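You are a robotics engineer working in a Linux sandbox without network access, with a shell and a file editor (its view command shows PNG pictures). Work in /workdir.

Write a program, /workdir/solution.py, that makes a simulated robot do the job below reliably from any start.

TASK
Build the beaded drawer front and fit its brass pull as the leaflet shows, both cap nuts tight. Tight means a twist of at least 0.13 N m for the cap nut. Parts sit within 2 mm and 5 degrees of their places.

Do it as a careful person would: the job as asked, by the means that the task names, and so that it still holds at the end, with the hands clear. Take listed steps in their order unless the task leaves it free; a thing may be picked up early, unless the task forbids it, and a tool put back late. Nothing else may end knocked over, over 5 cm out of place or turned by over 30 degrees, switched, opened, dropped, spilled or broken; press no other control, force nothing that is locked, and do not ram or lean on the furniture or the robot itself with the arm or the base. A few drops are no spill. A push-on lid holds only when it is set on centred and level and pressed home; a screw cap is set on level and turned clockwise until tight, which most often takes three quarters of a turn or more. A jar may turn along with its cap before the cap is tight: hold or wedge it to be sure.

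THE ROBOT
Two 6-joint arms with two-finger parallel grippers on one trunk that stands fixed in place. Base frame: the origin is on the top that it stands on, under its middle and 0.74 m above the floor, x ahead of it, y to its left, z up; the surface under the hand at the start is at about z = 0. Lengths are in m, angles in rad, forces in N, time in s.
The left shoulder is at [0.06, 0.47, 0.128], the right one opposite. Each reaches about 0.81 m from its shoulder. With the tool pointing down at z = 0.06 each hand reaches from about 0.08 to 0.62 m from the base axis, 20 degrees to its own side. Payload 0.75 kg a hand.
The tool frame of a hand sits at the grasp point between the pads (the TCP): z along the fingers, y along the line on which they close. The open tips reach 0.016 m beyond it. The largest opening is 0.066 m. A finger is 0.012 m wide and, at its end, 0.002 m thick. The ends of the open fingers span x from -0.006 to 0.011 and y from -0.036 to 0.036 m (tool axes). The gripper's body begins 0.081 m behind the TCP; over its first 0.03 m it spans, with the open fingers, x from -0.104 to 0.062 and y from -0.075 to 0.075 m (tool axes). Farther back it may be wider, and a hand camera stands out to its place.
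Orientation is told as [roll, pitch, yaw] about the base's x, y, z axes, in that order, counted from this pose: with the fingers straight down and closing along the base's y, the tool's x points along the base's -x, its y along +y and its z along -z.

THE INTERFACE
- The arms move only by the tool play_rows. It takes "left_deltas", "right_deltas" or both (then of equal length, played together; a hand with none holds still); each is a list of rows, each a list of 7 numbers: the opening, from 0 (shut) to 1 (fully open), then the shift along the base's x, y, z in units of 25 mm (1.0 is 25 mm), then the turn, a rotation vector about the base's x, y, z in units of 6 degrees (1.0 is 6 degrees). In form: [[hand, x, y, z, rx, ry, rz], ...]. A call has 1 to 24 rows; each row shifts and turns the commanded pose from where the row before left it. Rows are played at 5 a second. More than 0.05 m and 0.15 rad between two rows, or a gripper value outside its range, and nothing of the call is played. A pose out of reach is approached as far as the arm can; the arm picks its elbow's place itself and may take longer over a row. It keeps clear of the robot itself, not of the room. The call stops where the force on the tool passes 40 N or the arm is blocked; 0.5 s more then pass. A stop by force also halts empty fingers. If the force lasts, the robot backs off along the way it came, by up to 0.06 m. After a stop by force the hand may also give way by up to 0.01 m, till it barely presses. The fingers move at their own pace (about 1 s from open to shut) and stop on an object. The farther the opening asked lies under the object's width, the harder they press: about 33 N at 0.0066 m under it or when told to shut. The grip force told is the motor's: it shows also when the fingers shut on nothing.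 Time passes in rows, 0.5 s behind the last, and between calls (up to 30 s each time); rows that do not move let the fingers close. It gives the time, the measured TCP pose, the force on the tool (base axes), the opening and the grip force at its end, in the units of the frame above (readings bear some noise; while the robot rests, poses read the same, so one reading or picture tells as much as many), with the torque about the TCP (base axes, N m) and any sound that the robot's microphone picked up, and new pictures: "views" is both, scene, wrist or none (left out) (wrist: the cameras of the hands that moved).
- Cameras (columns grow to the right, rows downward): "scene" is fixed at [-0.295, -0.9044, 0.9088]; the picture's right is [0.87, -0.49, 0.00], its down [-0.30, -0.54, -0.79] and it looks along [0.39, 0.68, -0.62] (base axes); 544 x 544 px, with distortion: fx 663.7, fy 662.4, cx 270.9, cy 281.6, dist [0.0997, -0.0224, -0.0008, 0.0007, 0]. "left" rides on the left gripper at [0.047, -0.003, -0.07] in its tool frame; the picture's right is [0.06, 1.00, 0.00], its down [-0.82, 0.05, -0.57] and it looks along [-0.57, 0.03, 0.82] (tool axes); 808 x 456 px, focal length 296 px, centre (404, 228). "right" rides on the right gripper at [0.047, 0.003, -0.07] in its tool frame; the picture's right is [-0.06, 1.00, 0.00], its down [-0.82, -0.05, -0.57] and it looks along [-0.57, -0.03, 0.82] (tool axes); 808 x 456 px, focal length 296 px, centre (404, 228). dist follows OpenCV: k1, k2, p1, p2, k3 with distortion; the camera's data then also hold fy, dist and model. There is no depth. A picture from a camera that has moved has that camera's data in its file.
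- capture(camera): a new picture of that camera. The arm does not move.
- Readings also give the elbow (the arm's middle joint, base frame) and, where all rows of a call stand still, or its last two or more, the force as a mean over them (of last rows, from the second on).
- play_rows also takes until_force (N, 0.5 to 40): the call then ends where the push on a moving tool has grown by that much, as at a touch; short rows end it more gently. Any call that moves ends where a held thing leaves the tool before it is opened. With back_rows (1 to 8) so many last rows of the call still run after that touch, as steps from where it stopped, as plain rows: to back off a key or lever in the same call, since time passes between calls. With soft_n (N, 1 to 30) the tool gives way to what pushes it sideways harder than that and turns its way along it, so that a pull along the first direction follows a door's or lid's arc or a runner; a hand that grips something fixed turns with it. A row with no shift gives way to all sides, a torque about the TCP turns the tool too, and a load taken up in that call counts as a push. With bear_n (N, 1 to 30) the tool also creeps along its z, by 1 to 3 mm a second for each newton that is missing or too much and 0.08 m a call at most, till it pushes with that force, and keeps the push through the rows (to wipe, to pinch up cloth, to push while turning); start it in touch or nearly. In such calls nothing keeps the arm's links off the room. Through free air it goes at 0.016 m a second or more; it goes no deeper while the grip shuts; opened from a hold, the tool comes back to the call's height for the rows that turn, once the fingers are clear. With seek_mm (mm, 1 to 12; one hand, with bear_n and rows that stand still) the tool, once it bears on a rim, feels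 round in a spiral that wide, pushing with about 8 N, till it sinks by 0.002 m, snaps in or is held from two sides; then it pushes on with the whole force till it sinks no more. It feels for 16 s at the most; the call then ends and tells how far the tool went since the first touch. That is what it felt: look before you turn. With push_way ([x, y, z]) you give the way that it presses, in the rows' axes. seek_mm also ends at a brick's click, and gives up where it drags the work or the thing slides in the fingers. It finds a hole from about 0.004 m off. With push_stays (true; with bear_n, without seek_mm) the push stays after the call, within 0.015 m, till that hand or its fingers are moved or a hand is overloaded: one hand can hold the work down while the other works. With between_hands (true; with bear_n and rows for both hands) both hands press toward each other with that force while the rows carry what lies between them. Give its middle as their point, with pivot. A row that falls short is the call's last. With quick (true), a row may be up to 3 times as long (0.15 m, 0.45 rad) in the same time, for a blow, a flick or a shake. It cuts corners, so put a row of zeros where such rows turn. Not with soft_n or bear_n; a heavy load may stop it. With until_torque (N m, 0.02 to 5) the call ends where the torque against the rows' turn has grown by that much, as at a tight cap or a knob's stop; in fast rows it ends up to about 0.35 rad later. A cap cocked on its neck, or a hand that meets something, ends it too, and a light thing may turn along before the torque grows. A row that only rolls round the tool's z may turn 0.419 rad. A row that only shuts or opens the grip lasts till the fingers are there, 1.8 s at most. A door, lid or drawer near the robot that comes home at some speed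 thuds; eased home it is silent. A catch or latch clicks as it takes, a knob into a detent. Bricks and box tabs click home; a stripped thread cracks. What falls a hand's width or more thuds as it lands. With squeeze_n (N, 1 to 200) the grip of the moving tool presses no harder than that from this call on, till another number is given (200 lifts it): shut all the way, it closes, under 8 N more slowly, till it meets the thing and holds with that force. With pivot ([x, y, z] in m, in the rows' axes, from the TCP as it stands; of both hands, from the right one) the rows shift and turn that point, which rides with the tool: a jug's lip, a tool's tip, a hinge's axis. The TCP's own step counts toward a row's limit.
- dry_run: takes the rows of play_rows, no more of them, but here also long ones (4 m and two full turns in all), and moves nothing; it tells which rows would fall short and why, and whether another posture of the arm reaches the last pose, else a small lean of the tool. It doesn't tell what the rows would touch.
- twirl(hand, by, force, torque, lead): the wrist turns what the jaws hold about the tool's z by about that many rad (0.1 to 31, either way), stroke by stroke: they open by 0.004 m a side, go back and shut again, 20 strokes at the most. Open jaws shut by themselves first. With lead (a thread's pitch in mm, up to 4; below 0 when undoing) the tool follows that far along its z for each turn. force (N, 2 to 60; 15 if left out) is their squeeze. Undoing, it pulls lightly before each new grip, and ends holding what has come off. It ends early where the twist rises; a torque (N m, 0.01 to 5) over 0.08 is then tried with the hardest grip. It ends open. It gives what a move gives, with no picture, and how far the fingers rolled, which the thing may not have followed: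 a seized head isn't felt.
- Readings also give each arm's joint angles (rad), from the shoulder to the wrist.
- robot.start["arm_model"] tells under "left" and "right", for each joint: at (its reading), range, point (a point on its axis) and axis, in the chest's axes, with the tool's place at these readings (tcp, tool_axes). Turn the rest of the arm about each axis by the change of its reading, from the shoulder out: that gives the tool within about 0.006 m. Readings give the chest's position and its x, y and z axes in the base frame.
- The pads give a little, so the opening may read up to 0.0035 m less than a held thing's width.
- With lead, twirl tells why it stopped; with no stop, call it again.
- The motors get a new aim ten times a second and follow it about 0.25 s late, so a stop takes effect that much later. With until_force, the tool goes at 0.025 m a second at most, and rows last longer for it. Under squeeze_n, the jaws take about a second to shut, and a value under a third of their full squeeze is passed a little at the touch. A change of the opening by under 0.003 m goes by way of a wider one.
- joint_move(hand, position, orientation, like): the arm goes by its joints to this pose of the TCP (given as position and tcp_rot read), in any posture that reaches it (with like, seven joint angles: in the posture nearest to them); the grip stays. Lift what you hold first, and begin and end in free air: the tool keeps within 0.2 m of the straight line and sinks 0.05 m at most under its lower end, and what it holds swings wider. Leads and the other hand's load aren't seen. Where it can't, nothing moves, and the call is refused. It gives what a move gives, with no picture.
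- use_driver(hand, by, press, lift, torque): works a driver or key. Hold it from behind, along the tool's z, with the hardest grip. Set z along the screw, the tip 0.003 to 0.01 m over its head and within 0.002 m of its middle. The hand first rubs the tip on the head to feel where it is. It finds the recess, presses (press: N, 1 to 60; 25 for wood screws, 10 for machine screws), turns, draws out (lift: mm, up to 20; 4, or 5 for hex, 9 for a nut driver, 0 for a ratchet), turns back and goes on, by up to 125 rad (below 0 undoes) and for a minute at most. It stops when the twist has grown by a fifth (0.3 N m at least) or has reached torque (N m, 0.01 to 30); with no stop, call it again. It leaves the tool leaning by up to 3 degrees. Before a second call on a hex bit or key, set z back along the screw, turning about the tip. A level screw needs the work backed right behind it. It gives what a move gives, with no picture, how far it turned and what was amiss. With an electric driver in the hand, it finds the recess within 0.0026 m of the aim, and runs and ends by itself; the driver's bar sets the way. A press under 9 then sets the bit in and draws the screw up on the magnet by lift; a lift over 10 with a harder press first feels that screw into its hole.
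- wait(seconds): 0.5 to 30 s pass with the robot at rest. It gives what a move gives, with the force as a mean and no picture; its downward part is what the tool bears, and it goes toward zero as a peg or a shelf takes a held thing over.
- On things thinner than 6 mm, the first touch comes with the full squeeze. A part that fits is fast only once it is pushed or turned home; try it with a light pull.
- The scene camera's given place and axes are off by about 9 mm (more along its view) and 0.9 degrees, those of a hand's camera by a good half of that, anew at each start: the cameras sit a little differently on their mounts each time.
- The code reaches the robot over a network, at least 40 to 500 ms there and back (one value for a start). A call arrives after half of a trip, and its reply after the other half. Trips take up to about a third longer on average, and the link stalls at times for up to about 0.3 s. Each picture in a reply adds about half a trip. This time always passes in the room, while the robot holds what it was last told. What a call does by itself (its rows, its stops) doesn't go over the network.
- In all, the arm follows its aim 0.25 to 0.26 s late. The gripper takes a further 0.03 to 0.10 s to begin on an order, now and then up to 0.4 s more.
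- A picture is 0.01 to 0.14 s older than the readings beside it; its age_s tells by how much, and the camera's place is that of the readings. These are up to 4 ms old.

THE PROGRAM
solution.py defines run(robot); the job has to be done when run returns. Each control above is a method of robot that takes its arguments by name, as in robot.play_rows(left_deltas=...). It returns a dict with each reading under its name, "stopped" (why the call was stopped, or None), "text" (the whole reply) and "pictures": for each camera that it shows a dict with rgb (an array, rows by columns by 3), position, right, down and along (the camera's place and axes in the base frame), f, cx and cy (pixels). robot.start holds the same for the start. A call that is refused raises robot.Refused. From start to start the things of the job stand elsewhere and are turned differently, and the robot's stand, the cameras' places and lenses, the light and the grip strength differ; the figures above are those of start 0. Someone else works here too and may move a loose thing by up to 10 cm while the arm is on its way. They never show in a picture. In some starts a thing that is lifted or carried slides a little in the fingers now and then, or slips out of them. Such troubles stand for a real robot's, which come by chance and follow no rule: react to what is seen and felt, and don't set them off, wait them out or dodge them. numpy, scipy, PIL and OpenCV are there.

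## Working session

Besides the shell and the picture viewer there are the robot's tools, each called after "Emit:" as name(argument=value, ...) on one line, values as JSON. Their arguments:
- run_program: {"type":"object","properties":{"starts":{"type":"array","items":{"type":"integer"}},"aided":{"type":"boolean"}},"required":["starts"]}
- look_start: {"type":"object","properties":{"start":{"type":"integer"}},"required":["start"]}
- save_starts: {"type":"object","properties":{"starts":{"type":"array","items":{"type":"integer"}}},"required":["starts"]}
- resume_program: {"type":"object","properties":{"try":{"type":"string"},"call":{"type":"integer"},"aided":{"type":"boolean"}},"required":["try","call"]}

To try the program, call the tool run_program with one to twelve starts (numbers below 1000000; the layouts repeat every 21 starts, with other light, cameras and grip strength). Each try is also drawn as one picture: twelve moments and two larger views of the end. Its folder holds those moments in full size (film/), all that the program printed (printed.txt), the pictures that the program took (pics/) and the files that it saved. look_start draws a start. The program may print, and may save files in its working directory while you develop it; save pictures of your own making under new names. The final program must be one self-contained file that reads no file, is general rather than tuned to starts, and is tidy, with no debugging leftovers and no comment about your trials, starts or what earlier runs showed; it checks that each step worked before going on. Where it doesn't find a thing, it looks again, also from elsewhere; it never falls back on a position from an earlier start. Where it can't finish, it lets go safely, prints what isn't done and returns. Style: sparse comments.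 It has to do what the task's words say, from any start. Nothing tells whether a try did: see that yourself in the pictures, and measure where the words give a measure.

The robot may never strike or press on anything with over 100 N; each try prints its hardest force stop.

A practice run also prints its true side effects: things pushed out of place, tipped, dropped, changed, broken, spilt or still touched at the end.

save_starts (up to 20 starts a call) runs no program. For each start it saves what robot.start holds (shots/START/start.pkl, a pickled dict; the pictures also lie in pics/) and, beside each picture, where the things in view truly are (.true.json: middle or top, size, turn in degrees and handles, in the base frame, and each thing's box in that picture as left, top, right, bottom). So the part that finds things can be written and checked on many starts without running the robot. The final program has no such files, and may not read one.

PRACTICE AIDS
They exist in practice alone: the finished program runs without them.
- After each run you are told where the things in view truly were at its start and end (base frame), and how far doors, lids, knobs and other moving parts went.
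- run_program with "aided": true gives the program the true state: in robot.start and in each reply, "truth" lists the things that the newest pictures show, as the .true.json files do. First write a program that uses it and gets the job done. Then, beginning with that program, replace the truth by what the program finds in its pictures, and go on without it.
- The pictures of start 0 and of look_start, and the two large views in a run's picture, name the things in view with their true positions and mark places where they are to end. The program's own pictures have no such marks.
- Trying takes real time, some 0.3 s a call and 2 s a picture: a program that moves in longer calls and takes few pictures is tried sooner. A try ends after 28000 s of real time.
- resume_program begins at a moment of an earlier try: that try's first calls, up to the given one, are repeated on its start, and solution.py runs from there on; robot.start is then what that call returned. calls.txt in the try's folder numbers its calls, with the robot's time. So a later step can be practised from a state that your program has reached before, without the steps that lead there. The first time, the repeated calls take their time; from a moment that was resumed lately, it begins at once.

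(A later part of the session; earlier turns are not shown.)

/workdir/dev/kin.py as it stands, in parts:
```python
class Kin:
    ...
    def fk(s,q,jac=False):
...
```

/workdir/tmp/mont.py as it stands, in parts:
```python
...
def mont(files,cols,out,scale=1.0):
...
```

View /workdir/start0/pics/000_scene.png

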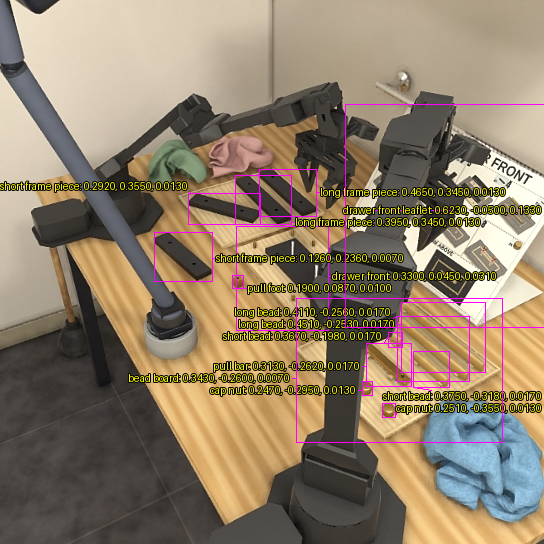

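```bash
cd /workdir; cat tmp/lay.py tmp/mont.py; python tmp/lay.py 0 1 4; sed -n 60,100p solution.py; cat dev/an2.py | head -80; cat dev/cal0.py
```

```text
import json,pickle,sys
ab={'drawer front':'DF','short frame piece':'SF','long frame piece':'LF','long bead':'LB','short bead':'SB','pull foot':'ft','pull bar':'bar','cap nut':'nut','drawer front leaflet':'leaf','bead board':'BB'}
for s in map(int,sys.argv[1:]):
    T={}
    for c in ['scene','left','right']:
        for t in json.load(open(f'shots/{s}/pics/000_{c}.true.json'))['things']:
            T[(t['name'],tuple(t.get('centre',t.get('top',[0]))))]=t
    st=pickle.load(open(f'shots/{s}/start.pkl','rb'))
    o=[]
    for k in sorted(T):
        t=T[k]
        if 'centre' in t and 'yaw' in t:
            c=t['centre'];o.append(f"{ab.get(t['name'],t['name'])}({c[0]*1e3:.0f},{c[1]*1e3:.0f},{c[2]*1e3:.0f};{t['yaw']:.0f})")
        else: o.append(str({a:b for a,b in t.items() if a!='box'}))
    print(s,' '.join(o))
import cv2,numpy as np,sys
def mont(files,cols,out,scale=1.0):
    ims=[cv2.imread(f) if isinstance(f,str) else f for f in files]
    ims=[cv2.resize(i,None,fx=scale,fy=scale,interpolation=cv2.INTER_AREA if scale<1 else cv2.INTER_CUBIC) for i in ims]
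    h=max(i.shape[0] for i in ims);w=max(i.shape[1] for i in ims)
    rows=(len(ims)+cols-1)//cols
    M=np.zeros((rows*h,cols*w,3),np.uint8)
    for k,i in enumerate(ims):
        M[k//cols*h:k//cols*h+i.shape[0],k%cols*w:k%cols*w+i.shape[1]]=i
    cv2.imwrite(out,M)
if __name__=='__main__':
    mont(sys.argv[4:],int(sys.argv[2]),sys.argv[1],float(sys.argv[3]))
0 BB(343,-260,7;-86) nut(247,-295,13;-86) nut(251,-355,13;-86) DF(330,45,31;-90) leaf(623,-50,133;-87) LB(411,-256,17;-86) LB(451,-253,17;-86) LF(395,345,13;-90) LF(465,345,13;-90) bar(313,-262,17;-86) ft(190,87,10;-89) ft(456,-10,10;-74) SB(367,-198,17;-86) SB(375,-318,17;-86) SF(126,236,7;98) SF(292,355,13;124)
1 nut(243,-449,13;-93) nut(260,-405,13;-117) DF(347,-41,31;-178) {'name': 'fingertip towel', 'centre': [0.28, 0.51, 0.023], 'corners': [[0.208, 0.437, 0.01], [0.319, 0.418, 0.007], [0.347, 0.596, 0.008], [0.222, 0.557, 0.007]], 'top_z': 0.056} {'name': 'fingertip towel', 'centre': [0.454, 0.479, 0.019], 'corners': [[0.334, 0.417, 0.003], [0.496, 0.403, 0.018], [0.546, 0.474, 0.003], [0.453, 0.584, 0.016]], 'top_z': 0.056} LB(414,-371,17;-93) LB(454,-374,17;-93) LF(391,263,13;-88) LF(461,266,13;-88) bar(316,-366,17;-93) ft(253,-173,10;-52) ft(448,-192,10;-72) SB(370,-429,17;-93) SB(378,-309,17;-93) SF(73,225,7;-117) SF(251,258,13;-88)
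4 BB(338,-310,7;-87) nut(241,-344,13;-87) nut(245,-416,13;-176) DF(333,-9,31;-90) leaf(617,39,133;-88) LB(405,-306,17;-87) LB(445,-304,17;-87) LF(393,295,13;-90) LF(463,295,13;-90) bar(308,-312,17;-87) ft(337,-408,16;-7) ft(486,-75,10;-89) SB(362,-249,17;-87) SB(369,-369,17;-87) SF(124,279,7;91) SF(253,296,13;-90)
    def jm(h,pos,rpy=(0,0,0)):
        p.cmd[h]=(np.array(pos,float),rpy2R(r(rpy))); p.call('joint_move',hand=h,position=list(pos),orientation=list(r(rpy)))
    try:
        jm('left',[0.25,0.45,0.25]); jm('right',[0.25,-0.45,0.25])
        for h,s in(('left',1),('right',-1)):
            for x,y,z,yaw in[(0.13,0.27,0.25,0),(0.14,0.06,0.22,0),(0.29,0.06,0.20,0),(0.40,0.13,0.2,-20),(0.29,0.28,0.25,0),(0.46,0.33,0.24,0)]:
                p.move(h,[x,s*y,z],rpy2R([0,0,r(s*yaw)]),views='wrist',hold=1)
            p.move(h,[0.33,s*0.3,0.14],rpy2R([0,0,r(-s*90)]),views='wrist',hold=1)
            p.move(h,[0.25,s*0.45,0.25],R0)
    finally:
        for e in p.log:
            for v in e['out'].get('pictures',{}).values():
                import cv2; v['png']=cv2.imencode('.png',v.pop('rgb'))[1]
        p.save()
    print(time.time()-t0)
import sys; exec(open('dev/vis0.py').read()); sys.path.insert(0,'tmp')
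from mont import mont
np.set_printoptions(linewidth=200,suppress=True,precision=1)
DF=pose(rotz(-np.pi/2),(0.33,0.045,0))
sol=[box(.2,.08,.012,.026,'dark'),box(.3,.18,0,.012,'wood')]+[lathe([(.003,.026),(.003,.062)],'steel',x=x) for x in(-.048,.048)]
def measure(img,mask,uv,n,L,sign):
    s=np.arange(-L-2,L+2.01,0.5)
    G=uv[:,None]+n[:,None]*s[None,:,None]
    pr=map_coordinates(img,[G[...,1],G[...,0]],order=1)
    bad=map_coordinates(mask,[G[...,1],G[...,0]],order=0,cval=1)>0
    g=(pr[:,4:]-pr[:,:-4])*sign; g[bad[:,4:]|bad[:,:-4]]=-1; s=s[2:-2]
    k=g[:,1:-1].argmax(1)+1; r=np.arange(len(k))
    a,b,c=g[r,k-1],g[r,k],g[r,k+1]
    d=s[k]+0.5*np.clip(0.5*(a-c)/np.minimum(a-2*b+c,-1e-6),-1,1)
    return d,b,(a>0)&(c>0)&~bad[:,len(s)//2+2]
def fit(img,mask,T,which):
    T0=T
    for L in(50,50,30,20,12,8,5,3,3) if not INIT else (8,5,3,3):
        items=[(S,T) for S in sol]; JJ=[];rr=[];PP=[];NN=[];UU=[];KK=[]
        for k in which if L<10 else which[:1]:
            P,n=outline(sol[k],T); uv=proj(P)
            wi,wo=cast(items,uv-n),cast(items,uv+n)
            ok=(wi==k)&((wo!=2)&(wo!=3) if k==0 else (wo==0) if k>1 else wo<0)
            d,b,v=measure(img if k!=1 else blue,mask,uv,n,L,1 if k==0 else -1); ok&=v&(b>(10 if k!=1 else 8))
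            PP.append(P[ok]);NN.append(n[ok]);UU.append((uv+n*d[:,None])[ok]);KK.append(np.full(ok.sum(),k))
        P,n,U,K=map(np.concatenate,(PP,NN,UU,KK)); Po=xf(inv(T),P)
        for it in range(6):
            P=xf(T,Po); r=((U-proj(P))*n).sum(1)
            g=F/P[:,2:]*np.c_[n,-(n*P[:,:2]).sum(1)/P[:,2]]
            J=np.c_[g,np.cross(P,g)]; w=1/(1+(r/max(0.5,L/6))**2)
            W=np.diag(1/np.array([.02]*3+[.06]*3)**2)*(max(1,L/3)**2)
            H=J.T@(J*w[:,None])+W
            T=exp6(np.linalg.solve(H,J.T@(w*r)-W@log6(T@inv(T0))))@T
    return T,r,K,H,U
import os
INIT=pickle.load(open('tmp/init.pkl','rb')) if os.path.exists('tmp/init.pkl') else None
res={};ims=[]
for run in sys.argv[1:]:
  for h in('left','right'):
    L,E=pics(run,h)
    mx=np.max([e['out']['pictures'][h]['rgb'][...,0] for e in E],0)
    mask=cv2.dilate(cv2.morphologyEx((mx<95).astype(np.uint8),cv2.MORPH_OPEN,np.ones((5,5))),np.ones((7,7)))
    mask[:2]=1;mask[-2:]=1;mask[:,:2]=1;mask[:,-2:]=1
    for i,e in enumerate(E):
        pic=e['out']['pictures'][h]; rgb=(pic['rgb'].astype(np.float32)/255)**2.2*400; C=campose(pic)
        blue=rgb[...,2]
        T,r,K,H,U=fit(rgb[...,0]*1.5-rgb[...,2]*0.7,mask,inv(INIT[run,h][i] if INIT else C)@DF,[0,1,2,3])
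        Ct=DF@inv(T); 
        print(run[-3:],h,len(r),'rms %.2f'%np.median(abs(r)),[round(float(np.median(r[K==k])),1) if (K==k).any() else None for k in range(4)],'dp',(Ct[:3,3]-C[:3,3])*1e3,'dR',np.degrees(Rot.from_matrix(Ct[:3,:3]@C[:3,:3].T).as_rotvec()))
        im=draw(pic['rgb'][...,::-1].copy(),[(S,T) for S in sol]); ims.append(im)
        res.setdefault((run,h),[]).append((T,H,U,K))
pickle.dump(res,open('tmp/res.pkl','wb'))
mont(ims[0:28:5],2,'tmp/a.png')
import sys; exec(open('dev/vis0.py').read()); exec(open('dev/probe_base.py').read()); exec(open('dev/kin.py').read()); sys.path.insert(0,'tmp')
from mont import mont
np.set_printoptions(linewidth=200,suppress=True,precision=1)
CAL={'left':np.array([0.8,2.3,-7.6,-9.6,13.8,29.4,6.3,0.4,-7.7,3,0.3,-1.6])*1e-3,'right':np.array([0,-15.4,15.8,28.1,-29.2,12.3,-0.8,-5.9,1.7,-7.9,4.6,0.3])*1e-3}
def truecam(L,e,h):
    K=Kin(L[0]['out']['arm_model'][h]); o=e['out']; x=CAL[h]
    Tt=pose(rpy2R(o[h+'_tcp_rot']),o[h+'_position']); C=campose(o['pictures'][h]); q=np.array(o[h+'_joint angles'])[K.idx]
    M0=inv(Tt)@C
    Tool=K.fk(q+x[:6])@inv(K.fk(q))@Tt
    return Tool@exp6(x[6:12])@M0,Tool
def zoom(rgb,items,c,half,scale):
    u0,v0=int(c[0]-half),int(c[1]-half)
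    big=cv2.resize(rgb[...,::-1],None,fx=scale,fy=scale,interpolation=cv2.INTER_CUBIC)
    draw(big,items,scale,step=5)
    big=cv2.copyMakeBorder(big,*[half*scale]*4,cv2.BORDER_CONSTANT)
    return big[(v0+half)*scale:(v0+3*half)*scale,(u0+half)*scale:(u0+3*half)*scale]
```

```bash
cd /workdir; cat > tmp/sv.py <<'E'
import sys,pickle,cv2,numpy as np
L=pickle.load(open(sys.argv[1]+'/log.pkl','rb'))
ims=[]
for e in L[1:]:
    for h,p in e['out'].get('pictures',{}).items():
        im=cv2.imdecode(np.frombuffer(p['png'],np.uint8) if isinstance(p['png'],bytes) else p['png'],1)
        ims.append(cv2.resize(im[...,::-1],None,fx=.6,fy=.6,interpolation=cv2.INTER_AREA))
while len(ims)%3: ims.append(ims[0]*0)
cv2.imwrite('tmp/a.png',np.vstack([np.hstack(ims[i:i+3]) for i in range(0,len(ims),3)]))
E
python tmp/sv.py runs/006_start1
```

```text
(no output)
```

View /workdir/tmp/a.png

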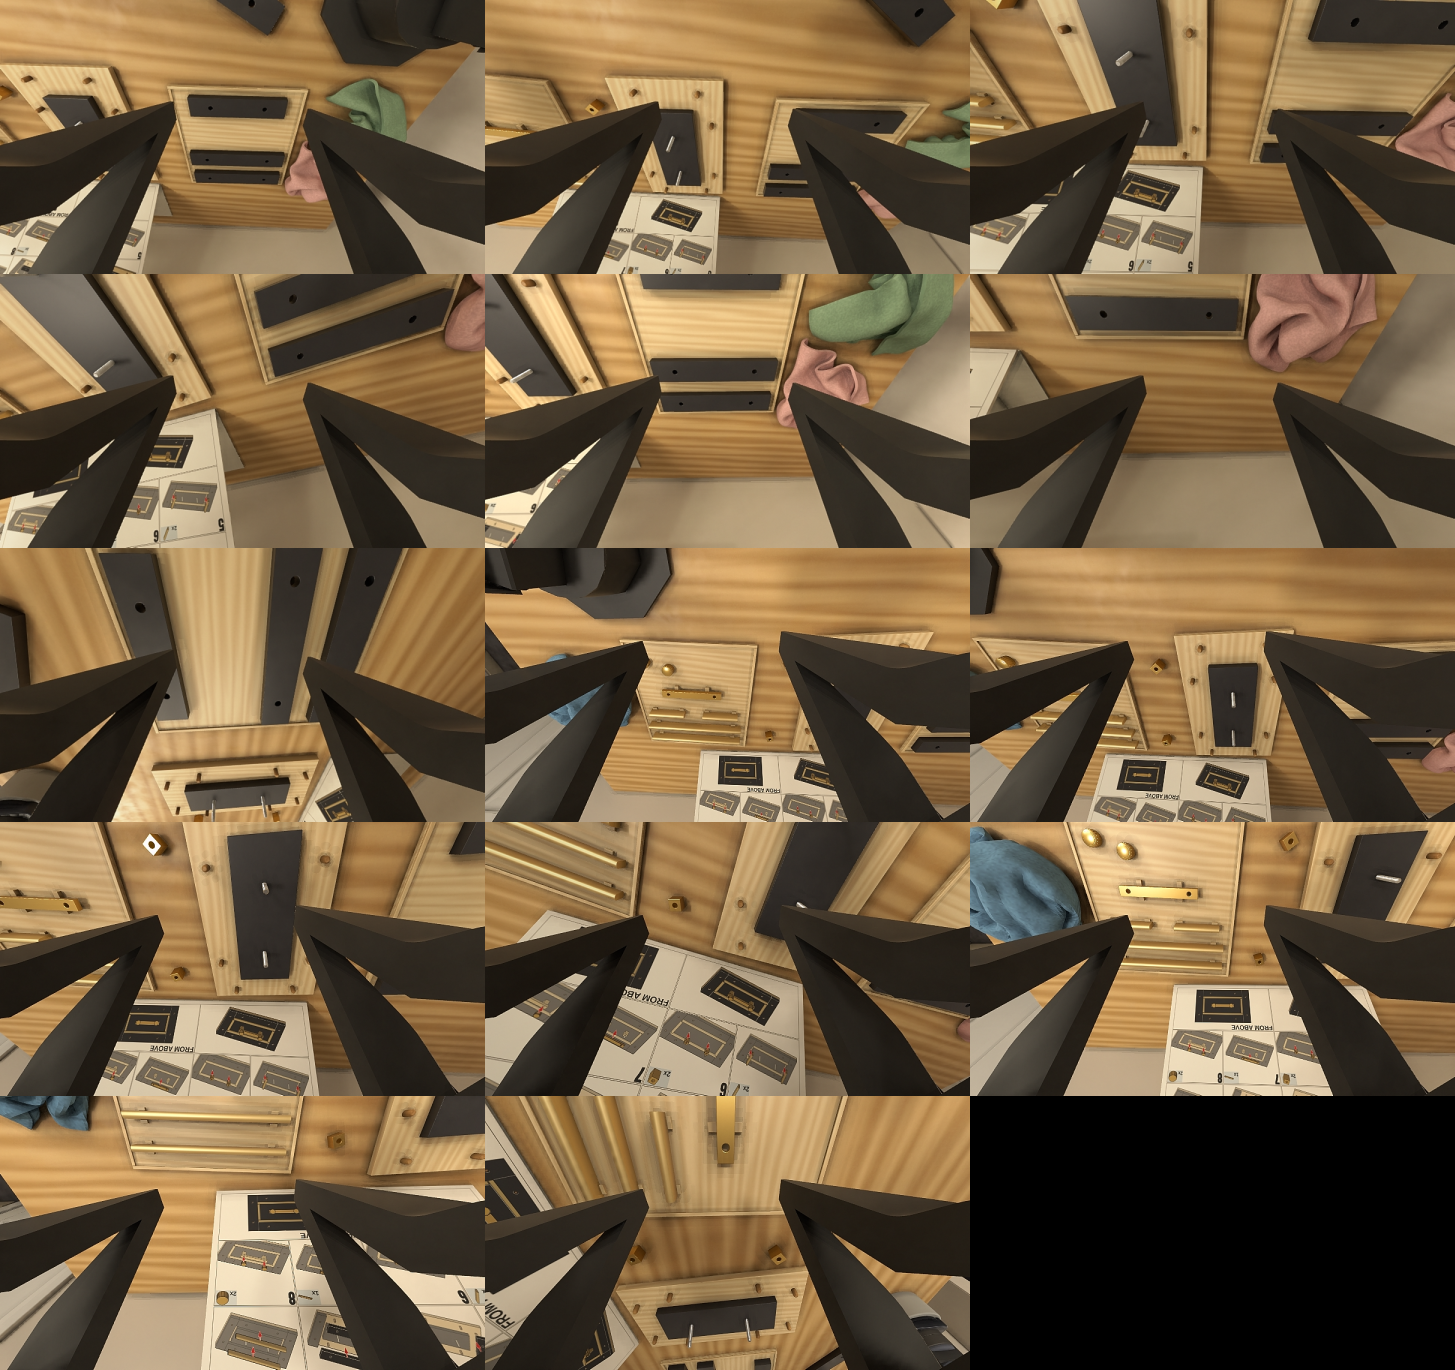

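```bash
cd /workdir; cat > tmp/lay.py <<'E'
import json,pickle,sys
ab={'drawer front':'DF','short frame piece':'SF','long frame piece':'LF','long bead':'LB','short bead':'SB','pull foot':'ft','pull bar':'bar','cap nut':'nut','drawer front leaflet':'leaf','bead board':'BB'}
def lay(s):
    T={}
    import glob
    for f in glob.glob(f'shots/{s}/pics/000_*.true.json')+glob.glob(f'shots/{s+21}/pics/000_*.true.json'):
        for t in json.load(open(f))['things']:
            if 'centre' in t and 'yaw' in t: T[(t['name'],tuple(round(v,2) for v in t['centre']))]=t
    return [T[k] for k in sorted(T)]
if __name__=='__main__':
  for s in map(int,sys.argv[1:]):
    print(s,' '.join(f"{ab.get(t['name'],t['name'])}({t['centre'][0]*1e3:.0f},{t['centre'][1]*1e3:.0f},{t['centre'][2]*1e3:.0f};{t['yaw']:.0f})" for t in lay(s)))
E
python tmp/lay.py $(seq 0 20); ls runs/006_start1; cat runs/006_start1/*.txt | tail -5
```

```text
0 BB(343,-260,7;-86) nut(251,-354,13;-86) nut(247,-295,13;-86) DF(330,45,31;-90) leaf(623,-50,133;-87) LB(411,-255,17;-86) LB(451,-253,17;-86) LF(395,345,13;-90) LF(465,345,13;-90) bar(313,-262,17;-86) ft(190,87,10;-89) ft(456,-10,10;-74) SB(367,-198,17;-86) SB(375,-318,17;-86) SF(126,236,7;98) SF(292,355,13;124)
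1 nut(243,-450,13;-93) nut(260,-405,13;-117) DF(347,-42,31;-178) LB(414,-372,17;-93) LB(454,-374,17;-93) LF(391,263,13;-88) LF(461,266,13;-88) bar(316,-366,17;-93) ft(253,-173,10;-52) ft(448,-192,10;-72) SB(370,-429,17;-93) SB(377,-309,17;-93) SF(73,225,7;-117) SF(251,258,13;-88)
2 BB(360,-155,7;-90) nut(278,-197,13;-128) nut(290,-240,13;-26) DF(335,141,31;-88) leaf(646,108,133;-93) frame board(337,446,5;-95) LB(428,-155,17;-90) LB(468,-155,17;-90) LF(372,443,13;-95) LF(442,437,13;-95) bar(330,-155,17;-90) ft(105,-174,10;-109) ft(199,183,10;-112) SB(388,-215,17;-90) SB(388,-95,17;-90) SF(232,455,13;-95) SF(302,449,13;-95)
3 BB(354,-214,7;-91) nut(254,-299,13;-91) nut(256,-239,13;-91) DF(358,89,31;-91) leaf(640,73,133;-90) LB(422,-215,17;-91) LB(462,-216,17;-91) LF(400,409,13;-90) LF(470,409,13;-90) bar(324,-213,17;-91) ft(166,-83,10;-11) ft(220,49,10;73) SB(381,-274,17;-91) SB(383,-154,17;-91) SF(260,410,13;-90) SF(330,410,13;-90)
4 BB(338,-310,7;-87) nut(245,-416,13;-176) nut(241,-344,13;-87) DF(333,-9,31;-90) leaf(617,39,133;-88) LB(405,-306,17;-87) LB(445,-304,17;-87) LF(393,295,13;-90) LF(463,295,13;-90) bar(308,-312,17;-87) ft(337,-408,16;-7) ft(486,-75,10;-89) SB(362,-249,17;-87) SB(369,-369,17;-87) SF(124,279,7;91) SF(253,296,13;-90)
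5 BB(360,-305,7;-90) nut(249,-384,13;-31) nut(262,-333,13;-90) DF(330,-5,31;-90) frame board(346,306,5;-86) LB(428,-305,17;-90) LB(468,-305,17;-90) LF(381,308,13;-86) LF(450,313,13;-86) bar(330,-305,17;-90) ft(455,-51,10;40) SB(388,-365,17;-90) SB(388,-245,17;-90) SF(109,290,7;-80) SF(245,314,13;88)
6 nut(245,-458,13;-89) nut(243,-398,13;-89) DF(337,-52,31;-86) LB(409,-366,17;-89) LB(449,-365,17;-89) LF(395,245,13;-90) LF(465,245,13;-90) bar(311,-368,17;-89) ft(168,-96,10;77) ft(175,22,10;-155) SB(370,-427,17;-89) SB(368,-307,17;-89) SF(138,237,7;77) SF(325,245,13;-90)
7 BB(361,-210,7;-88) nut(264,-242,13;-88) DF(330,95,31;-90) leaf(627,117,133;-92) LB(428,-208,17;-88) LB(468,-206,17;-88) LF(383,406,13;-93) LF(453,402,13;-93) bar(331,-212,17;-88) ft(185,120,10;60) ft(464,108,10;-174) SB(391,-269,17;-88) SB(386,-149,17;-88) SF(243,414,13;-93) SF(313,410,13;-93)
8 BB(351,-265,7;-90) nut(253,-353,13;-90) nut(253,-293,13;-90) DF(356,52,31;-91) LB(419,-264,17;-90) LB(459,-264,17;-90) LF(59,215,7;38) LF(465,345,13;-90) bar(321,-265,17;-90) ft(195,182,10;149) ft(489,-112,10;124) SB(379,-324,17;-90) SB(378,-204,17;-90) SF(255,345,13;-90) SF(363,358,13;89)
9 BB(360,-155,7;-90) nut(262,-243,13;-90) nut(262,-183,13;-90) DF(330,145,31;-90) LB(428,-155,17;-90) LB(468,-155,17;-90) LF(386,443,13;-91) LF(456,441,13;-91) bar(330,-155,17;-90) ft(93,-108,10;-170) ft(202,-47,10;89) SB(388,-215,17;-90) SB(388,-95,17;-90) SF(246,446,13;-91) SF(316,444,13;-91)
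10 BB(310,-205,7;-90) nut(194,-237,13;13) nut(211,-284,13;32) DF(280,95,31;-90) leaf(575,98,133;-89) LB(378,-205,17;-90) LB(418,-205,17;-90) LF(347,399,13;-90) LF(417,399,13;-90) bar(280,-205,17;-90) ft(300,-308,16;19) ft(415,-51,10;122) SB(338,-265,17;-90) SB(338,-145,17;-90) SF(62,258,7;113) SF(277,399,13;-90)
11 nut(268,-389,13;-90) nut(268,-329,13;-90) DF(324,16,31;-3) leaf(652,4,133;-87) frame board(360,295,5;-90) LB(434,-301,17;-90) LB(474,-300,17;-90) LF(395,295,13;-90) LF(465,295,13;-90) bar(336,-301,17;-90) ft(134,-87,10;-27) ft(364,-395,16;20) SB(394,-361,17;-90) SB(393,-241,17;-90) SF(140,291,7;-91) SF(325,295,13;-90)
12 BB(360,-205,7;-90) nut(246,-290,13;165) nut(262,-233,13;-90) DF(346,93,31;-91) leaf(657,65,133;-93) LB(428,-205,17;-90) LB(468,-205,17;-90) LF(395,395,13;-90) LF(465,395,13;-90) bar(330,-205,17;-90) ft(112,-81,10;-108) ft(218,41,10;156) SB(388,-265,17;-90) SB(388,-145,17;-90) SF(285,383,13;102) SF(575,407,7;-120)
13 BB(353,-271,7;-91) nut(253,-357,13;-91) nut(254,-297,13;-91) DF(310,61,31;13) frame board(352,352,5;-86) LB(421,-272,17;-91) LB(461,-273,17;-91) LF(387,354,13;-86) LF(457,359,13;-86) bar(323,-270,17;-91) ft(152,-87,10;37) ft(463,-101,10;-42) SB(380,-331,17;-91) SB(382,-211,17;-91) SF(247,345,13;-86) SF(317,350,13;-86)
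14 BB(310,-205,7;-90) nut(212,-293,13;-90) nut(212,-233,13;-90) DF(294,91,31;-87) leaf(569,144,133;-89) LB(378,-205,17;-90) LB(418,-205,17;-90) LF(346,409,13;-90) LF(416,409,13;-90) bar(280,-205,17;-90) ft(151,-176,10;149) ft(537,-198,10;30) SB(338,-265,17;-90) SB(338,-145,17;-90) SF(117,183,7;120) SF(214,416,13;82)
15 BB(358,-165,7;-93) nut(257,-248,13;-93) nut(259,-188,13;-93) DF(291,133,31;-162) leaf(644,211,133;-96) LB(426,-168,17;-93) LB(466,-169,17;-93) LF(377,454,13;-87) LF(446,458,13;-87) bar(328,-163,17;-93) ft(106,-91,10;-121) ft(139,-161,10;178) SB(384,-226,17;-93) SB(389,-106,17;-93) SF(237,446,13;-87) SF(307,450,13;-87)
16 BB(347,-258,7;-92) nut(242,-296,13;94) nut(247,-343,13;-92) DF(334,40,31;-91) leaf(636,48,133;-96) LB(415,-260,17;-92) LB(455,-261,17;-92) LF(395,345,13;-90) LF(465,345,13;-90) bar(317,-257,17;-92) ft(184,27,10;121) ft(207,-31,10;-157) SB(374,-319,17;-92) SB(377,-199,17;-92) SF(144,235,7;64) SF(255,345,13;-90)
17 BB(310,-205,7;-90) nut(212,-293,13;-90) nut(212,-233,13;-90) DF(280,95,31;-90) leaf(586,50,133;-88) LB(378,-205,17;-90) LB(418,-205,17;-90) LF(349,398,13;-90) LF(419,398,13;-90) bar(280,-205,17;-90) ft(79,-176,10;120) ft(519,-203,10;-110) SB(338,-265,17;-90) SB(338,-145,17;-90) SF(50,250,7;146) SF(279,398,13;-90)
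18 BB(360,-155,7;-90) nut(251,-182,13;92) nut(262,-243,13;-90) DF(338,166,31;21) LB(428,-155,17;-90) LB(468,-155,17;-90) LF(395,445,13;-90) LF(465,445,13;-90) bar(330,-155,17;-90) ft(364,-6,10;48) ft(540,-91,10;-95) SB(375,-76,17;-67) SB(388,-215,17;-90) SF(255,445,13;-90) SF(325,445,13;-90)
19 nut(262,-443,13;-90) nut(262,-383,13;-90) DF(330,-55,31;-90) LB(428,-355,17;-90) LB(468,-355,17;-90) LF(395,245,13;-90) LF(465,245,13;-90) bar(330,-355,17;-90) ft(180,-357,10;-59) ft(182,-183,10;105) SB(388,-415,17;-90) SB(388,-295,17;-90) SF(142,303,7;109) SF(325,245,13;-90)
20 BB(360,-355,7;-90) nut(262,-443,13;-90) nut(262,-383,13;-90) DF(335,-25,31;-13) frame board(360,245,5;-90) LB(428,-355,17;-90) LB(468,-355,17;-90) LF(395,245,13;-90) LF(465,245,13;-90) bar(330,-355,17;-90) ft(181,-367,10;174) ft(622,-333,10;152) SB(388,-415,17;-90) SB(388,-295,17;-90) SF(146,260,7;85) SF(255,245,13;-90)
calls.txt
film
film.png
log.pkl
pics
printed.txt
solution.py
15 33.2 s play_rows
16 35.2 s play_rows
17 38.8 s play_rows
18 42.2 s play_rows
59.23220419883728
```

```bash
cd /workdir; cat > tmp/sv2.py <<'E'
import sys,pickle,cv2,numpy as np,glob
def load(run):
    L=pickle.load(open(run+'/log.pkl','rb'));o=[]
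    for e in L[1:]:
        for h,p in e['out'].get('pictures',{}).items():
            o.append(cv2.imdecode(p['png'],1))
    return o
if __name__=='__main__':
    ims=[]
    for r in sorted(glob.glob('runs/006*')):
        ims.append(load(r)[11][:300,80:580,::-1])
    cv2.imwrite('tmp/a.png',np.vstack([np.hstack(ims[i:i+3]) for i in range(0,len(ims),3)]))
E
python tmp/sv2.py
```

```text
(no output)
```

View /workdir/tmp/a.png

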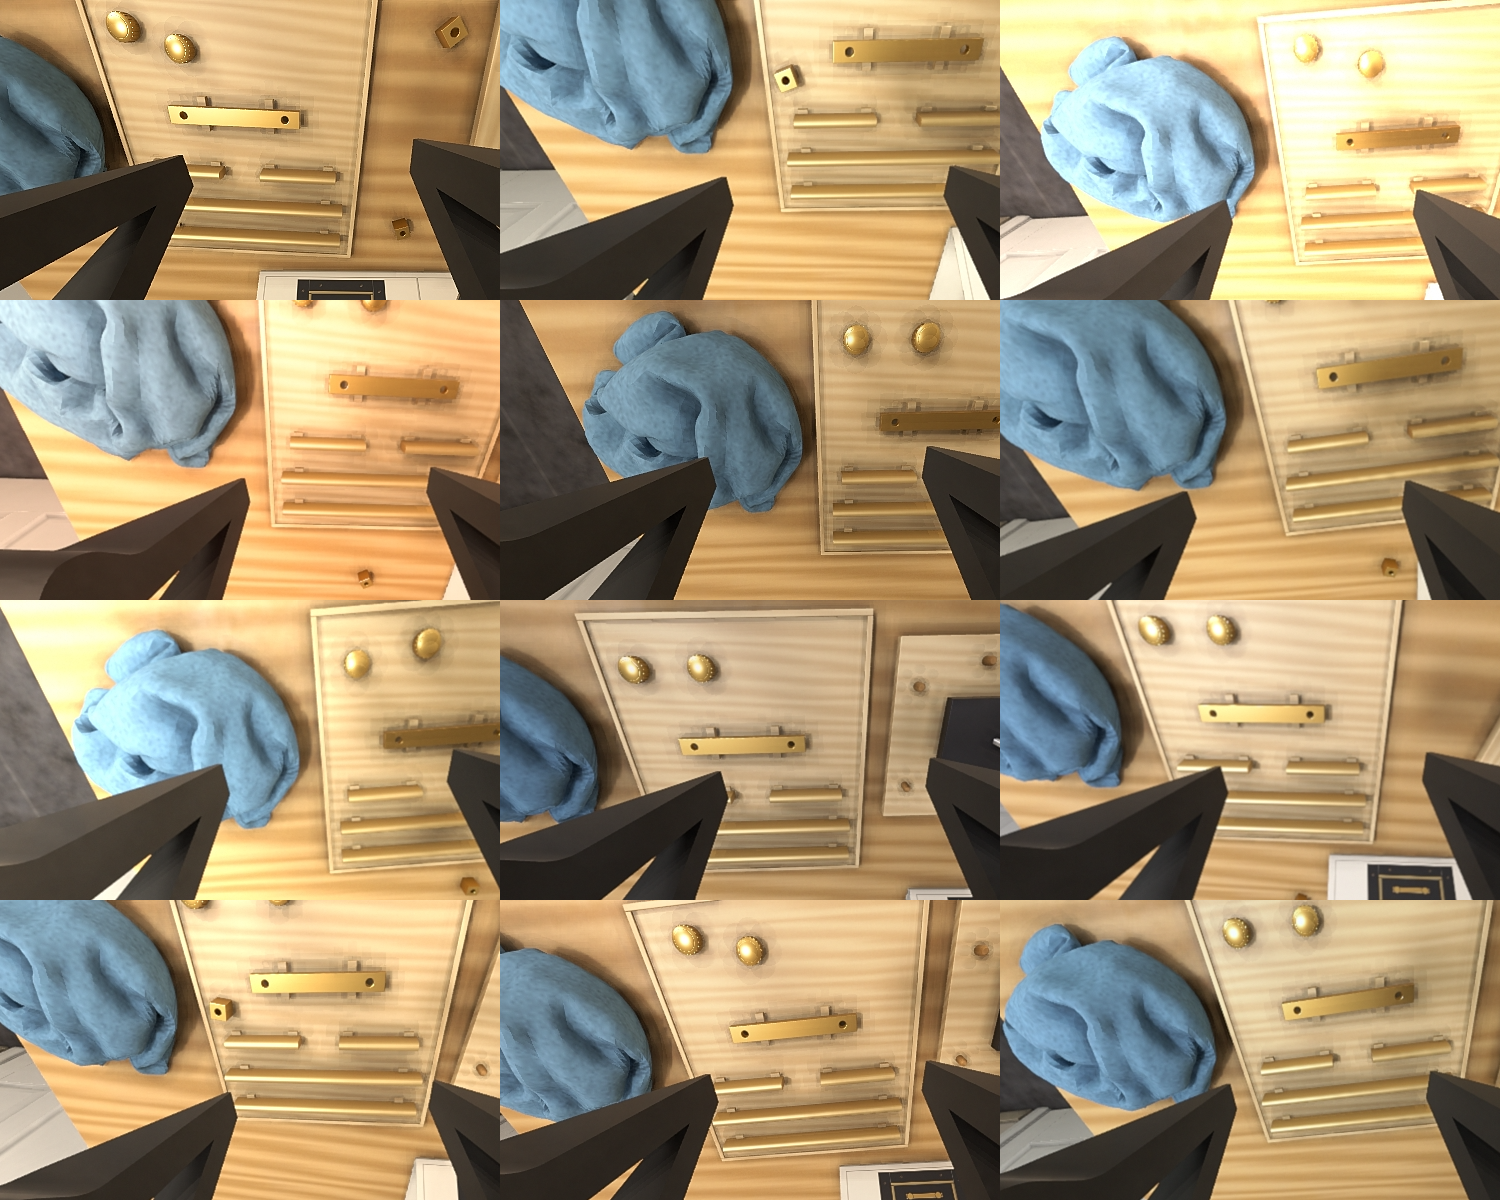

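```bash
cd /workdir; cat > tmp/sv3.py <<'E'
import sys,pickle,cv2,numpy as np,glob
sys.path.insert(0,'tmp')
from sv2 import load
ims=[]
for r in sorted(glob.glob('runs/006*')):
    im=load(r)[int(sys.argv[1])][:300,150:650].astype(np.float32)
    lin=(im/255)**2.2
    lin=cv2.GaussianBlur(lin,(0,0),0.7)
    l=np.log(lin+0.004)
    c=l[...,1]-l[...,2]
    c-=np.median(c[:130])
    ims.append(np.clip(90+c*170,0,255).astype(np.uint8))
cv2.imwrite('tmp/a.png',np.vstack([np.hstack(ims[i:i+3]) for i in range(0,len(ims),3)]))
E
python tmp/sv3.py 11
```

```text
(no output)
```

View /workdir/tmp/a.png

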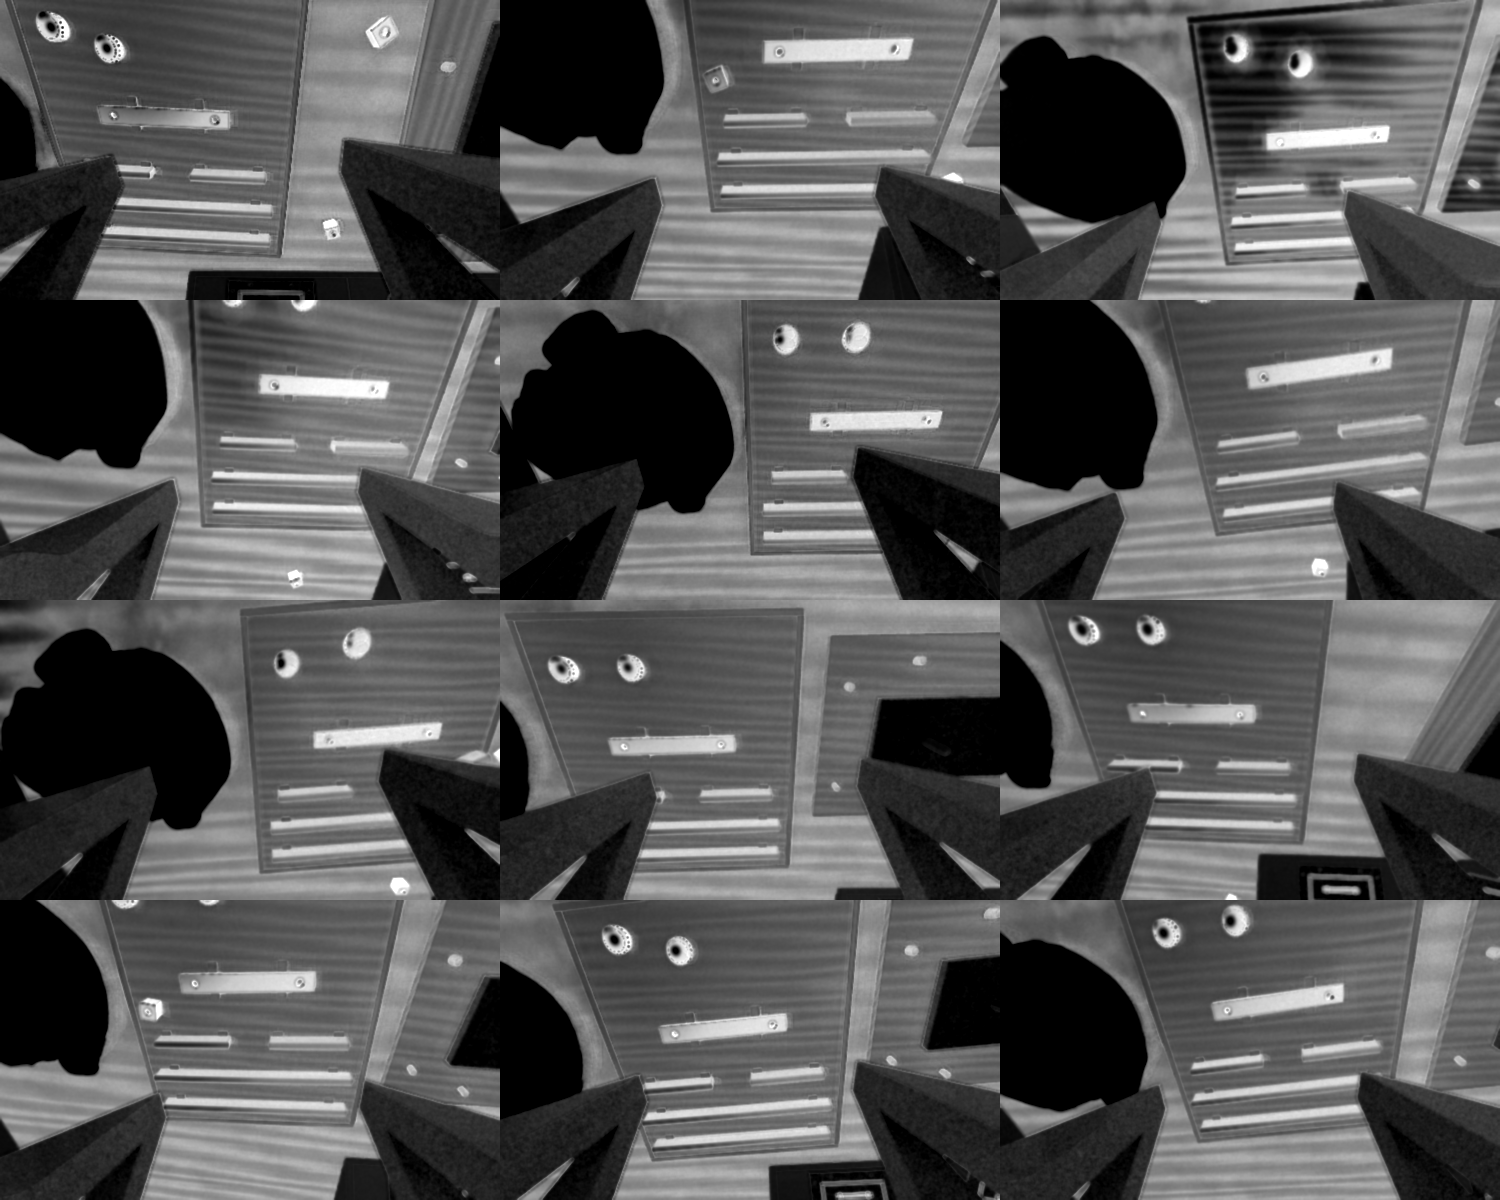

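```bash
cd /workdir; python - <<'E'
import pickle,numpy as np,cv2,sys
np.set_printoptions(linewidth=200,suppress=True,precision=4)
exec(open('dev/probe_base.py').read());exec(open('dev/kin.py').read())
for s in(0,5):
  st=pickle.load(open(f'shots/{s}/start.pkl','rb'))
  for h in('left','right')[:2-(s>0)]:
    m=st['arm_model'][h];K=Kin(m)
    T,J,A,P=K.fk(np.zeros(6),True)
    print(h,K.rng.T);print(np.c_[A,P]);print(T[:3])
print(st.keys(),{k:v for k,v in st['pictures']['left'].items() if k!='rgb'})
L=pickle.load(open('runs/005_start0/log.pkl','rb'))
ims=[(e['out']['right_grip_width'],e['out']['pictures']['right']['rgb'][...,::-1]) for e in L[1:] if 'right' in e['out'].get('pictures',{})]
print([w for w,_ in ims])
sys.path.insert(0,'tmp');from mont import mont
ims.sort(key=lambda a:a[0])
mont([ims[0][1],ims[1][1],ims[3][1],ims[5][1]],2,'tmp/a.png',.8)
E
```

```text
left [[-3.0543 -1.8151  0.0349 -3.0543 -1.8326 -3.0543]
 [ 3.0543  1.2217  3.1067  3.0543  2.1991  3.0543]]
[[ 0.      0.     -1.      0.06    0.47    0.08  ]
 [ 0.0001  1.      0.      0.06    0.47    0.128 ]
 [ 0.0001  1.     -0.      0.1195  0.47    0.428 ]
 [ 0.0001  0.     -1.      0.1195  0.47    0.628 ]
 [ 0.0001  1.     -0.      0.1195  0.4699  0.7281]
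 [ 0.0002 -0.     -1.      0.1194  0.47    0.8329]]
[[ 1.      0.0009 -0.0009  0.1194]
 [-0.0009  1.      0.      0.47  ]
 [ 0.0009 -0.      1.      0.9278]]
right [[-3.0543 -1.8151  0.0349 -3.0543 -1.8326 -3.0543]
 [ 3.0543  1.2217  3.1067  3.0543  2.1991  3.0543]]
[[ 0.      0.      1.      0.06   -0.47    0.08  ]
 [ 0.      1.      0.      0.06   -0.47    0.128 ]
 [ 0.      1.     -0.      0.1195 -0.47    0.428 ]
 [-0.0001  0.      1.      0.1195 -0.4699  0.628 ]
 [-0.      1.     -0.0001  0.1195 -0.47    0.7281]
 [-0.0002  0.0001  1.      0.1195 -0.47    0.8328]]
[[ 1.     -0.0009 -0.0009  0.1194]
 [ 0.0009  1.      0.     -0.4699]
 [ 0.0009 -0.      1.      0.9278]]
left [[-3.0543 -1.8151  0.0349 -3.0543 -1.8326 -3.0543]
 [ 3.0543  1.2217  3.1067  3.0543  2.1991  3.0543]]
[[ 0.      0.     -1.      0.06    0.47    0.08  ]
 [ 0.0001  1.      0.      0.06    0.47    0.128 ]
 [ 0.0001  1.     -0.      0.1196  0.47    0.428 ]
 [-0.     -0.     -1.      0.1196  0.47    0.628 ]
 [ 0.0001  1.      0.0001  0.1195  0.47    0.728 ]
 [-0.      0.0001 -1.      0.1195  0.47    0.8327]]
[[ 1.      0.0008 -0.0008  0.1195]
 [-0.0008  1.     -0.0001  0.47  ]
 [ 0.0008  0.0001  1.      0.9278]]
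dict_keys(['stopped', 'text', 't', 'left_position', 'left_tcp_rot', 'left_ft_force', 'left_ft_torque', 'left_grip_width', 'left_grasp_force', 'left_joint angles', 'left_elbow', 'right_position', 'right_tcp_rot', 'right_ft_force', 'right_ft_torque', 'right_grip_width', 'right_grasp_force', 'right_joint angles', 'right_elbow', 'chest position', 'chest axes', 'pictures', 'arm_model']) {'position': array([0.2401, 0.0084, 0.2813]), 'right': array([-0.0502,  0.9985,  0.0219]), 'down': array([0.8236, 0.029 , 0.5664]), 'along': array([ 0.5649,  0.0465, -0.8238]), 'f': 295.9, 'cx': 404.0, 'cy': 228.0, 'age_s': 0.08}
[0.066, 0.066, 0.066, 0.066, 0.066, 0.066, 0.066, 0.0532, 0.0399, 0.0259, 0.0173, 0.0076, 0.0, 0.0662, 0.0662]
```

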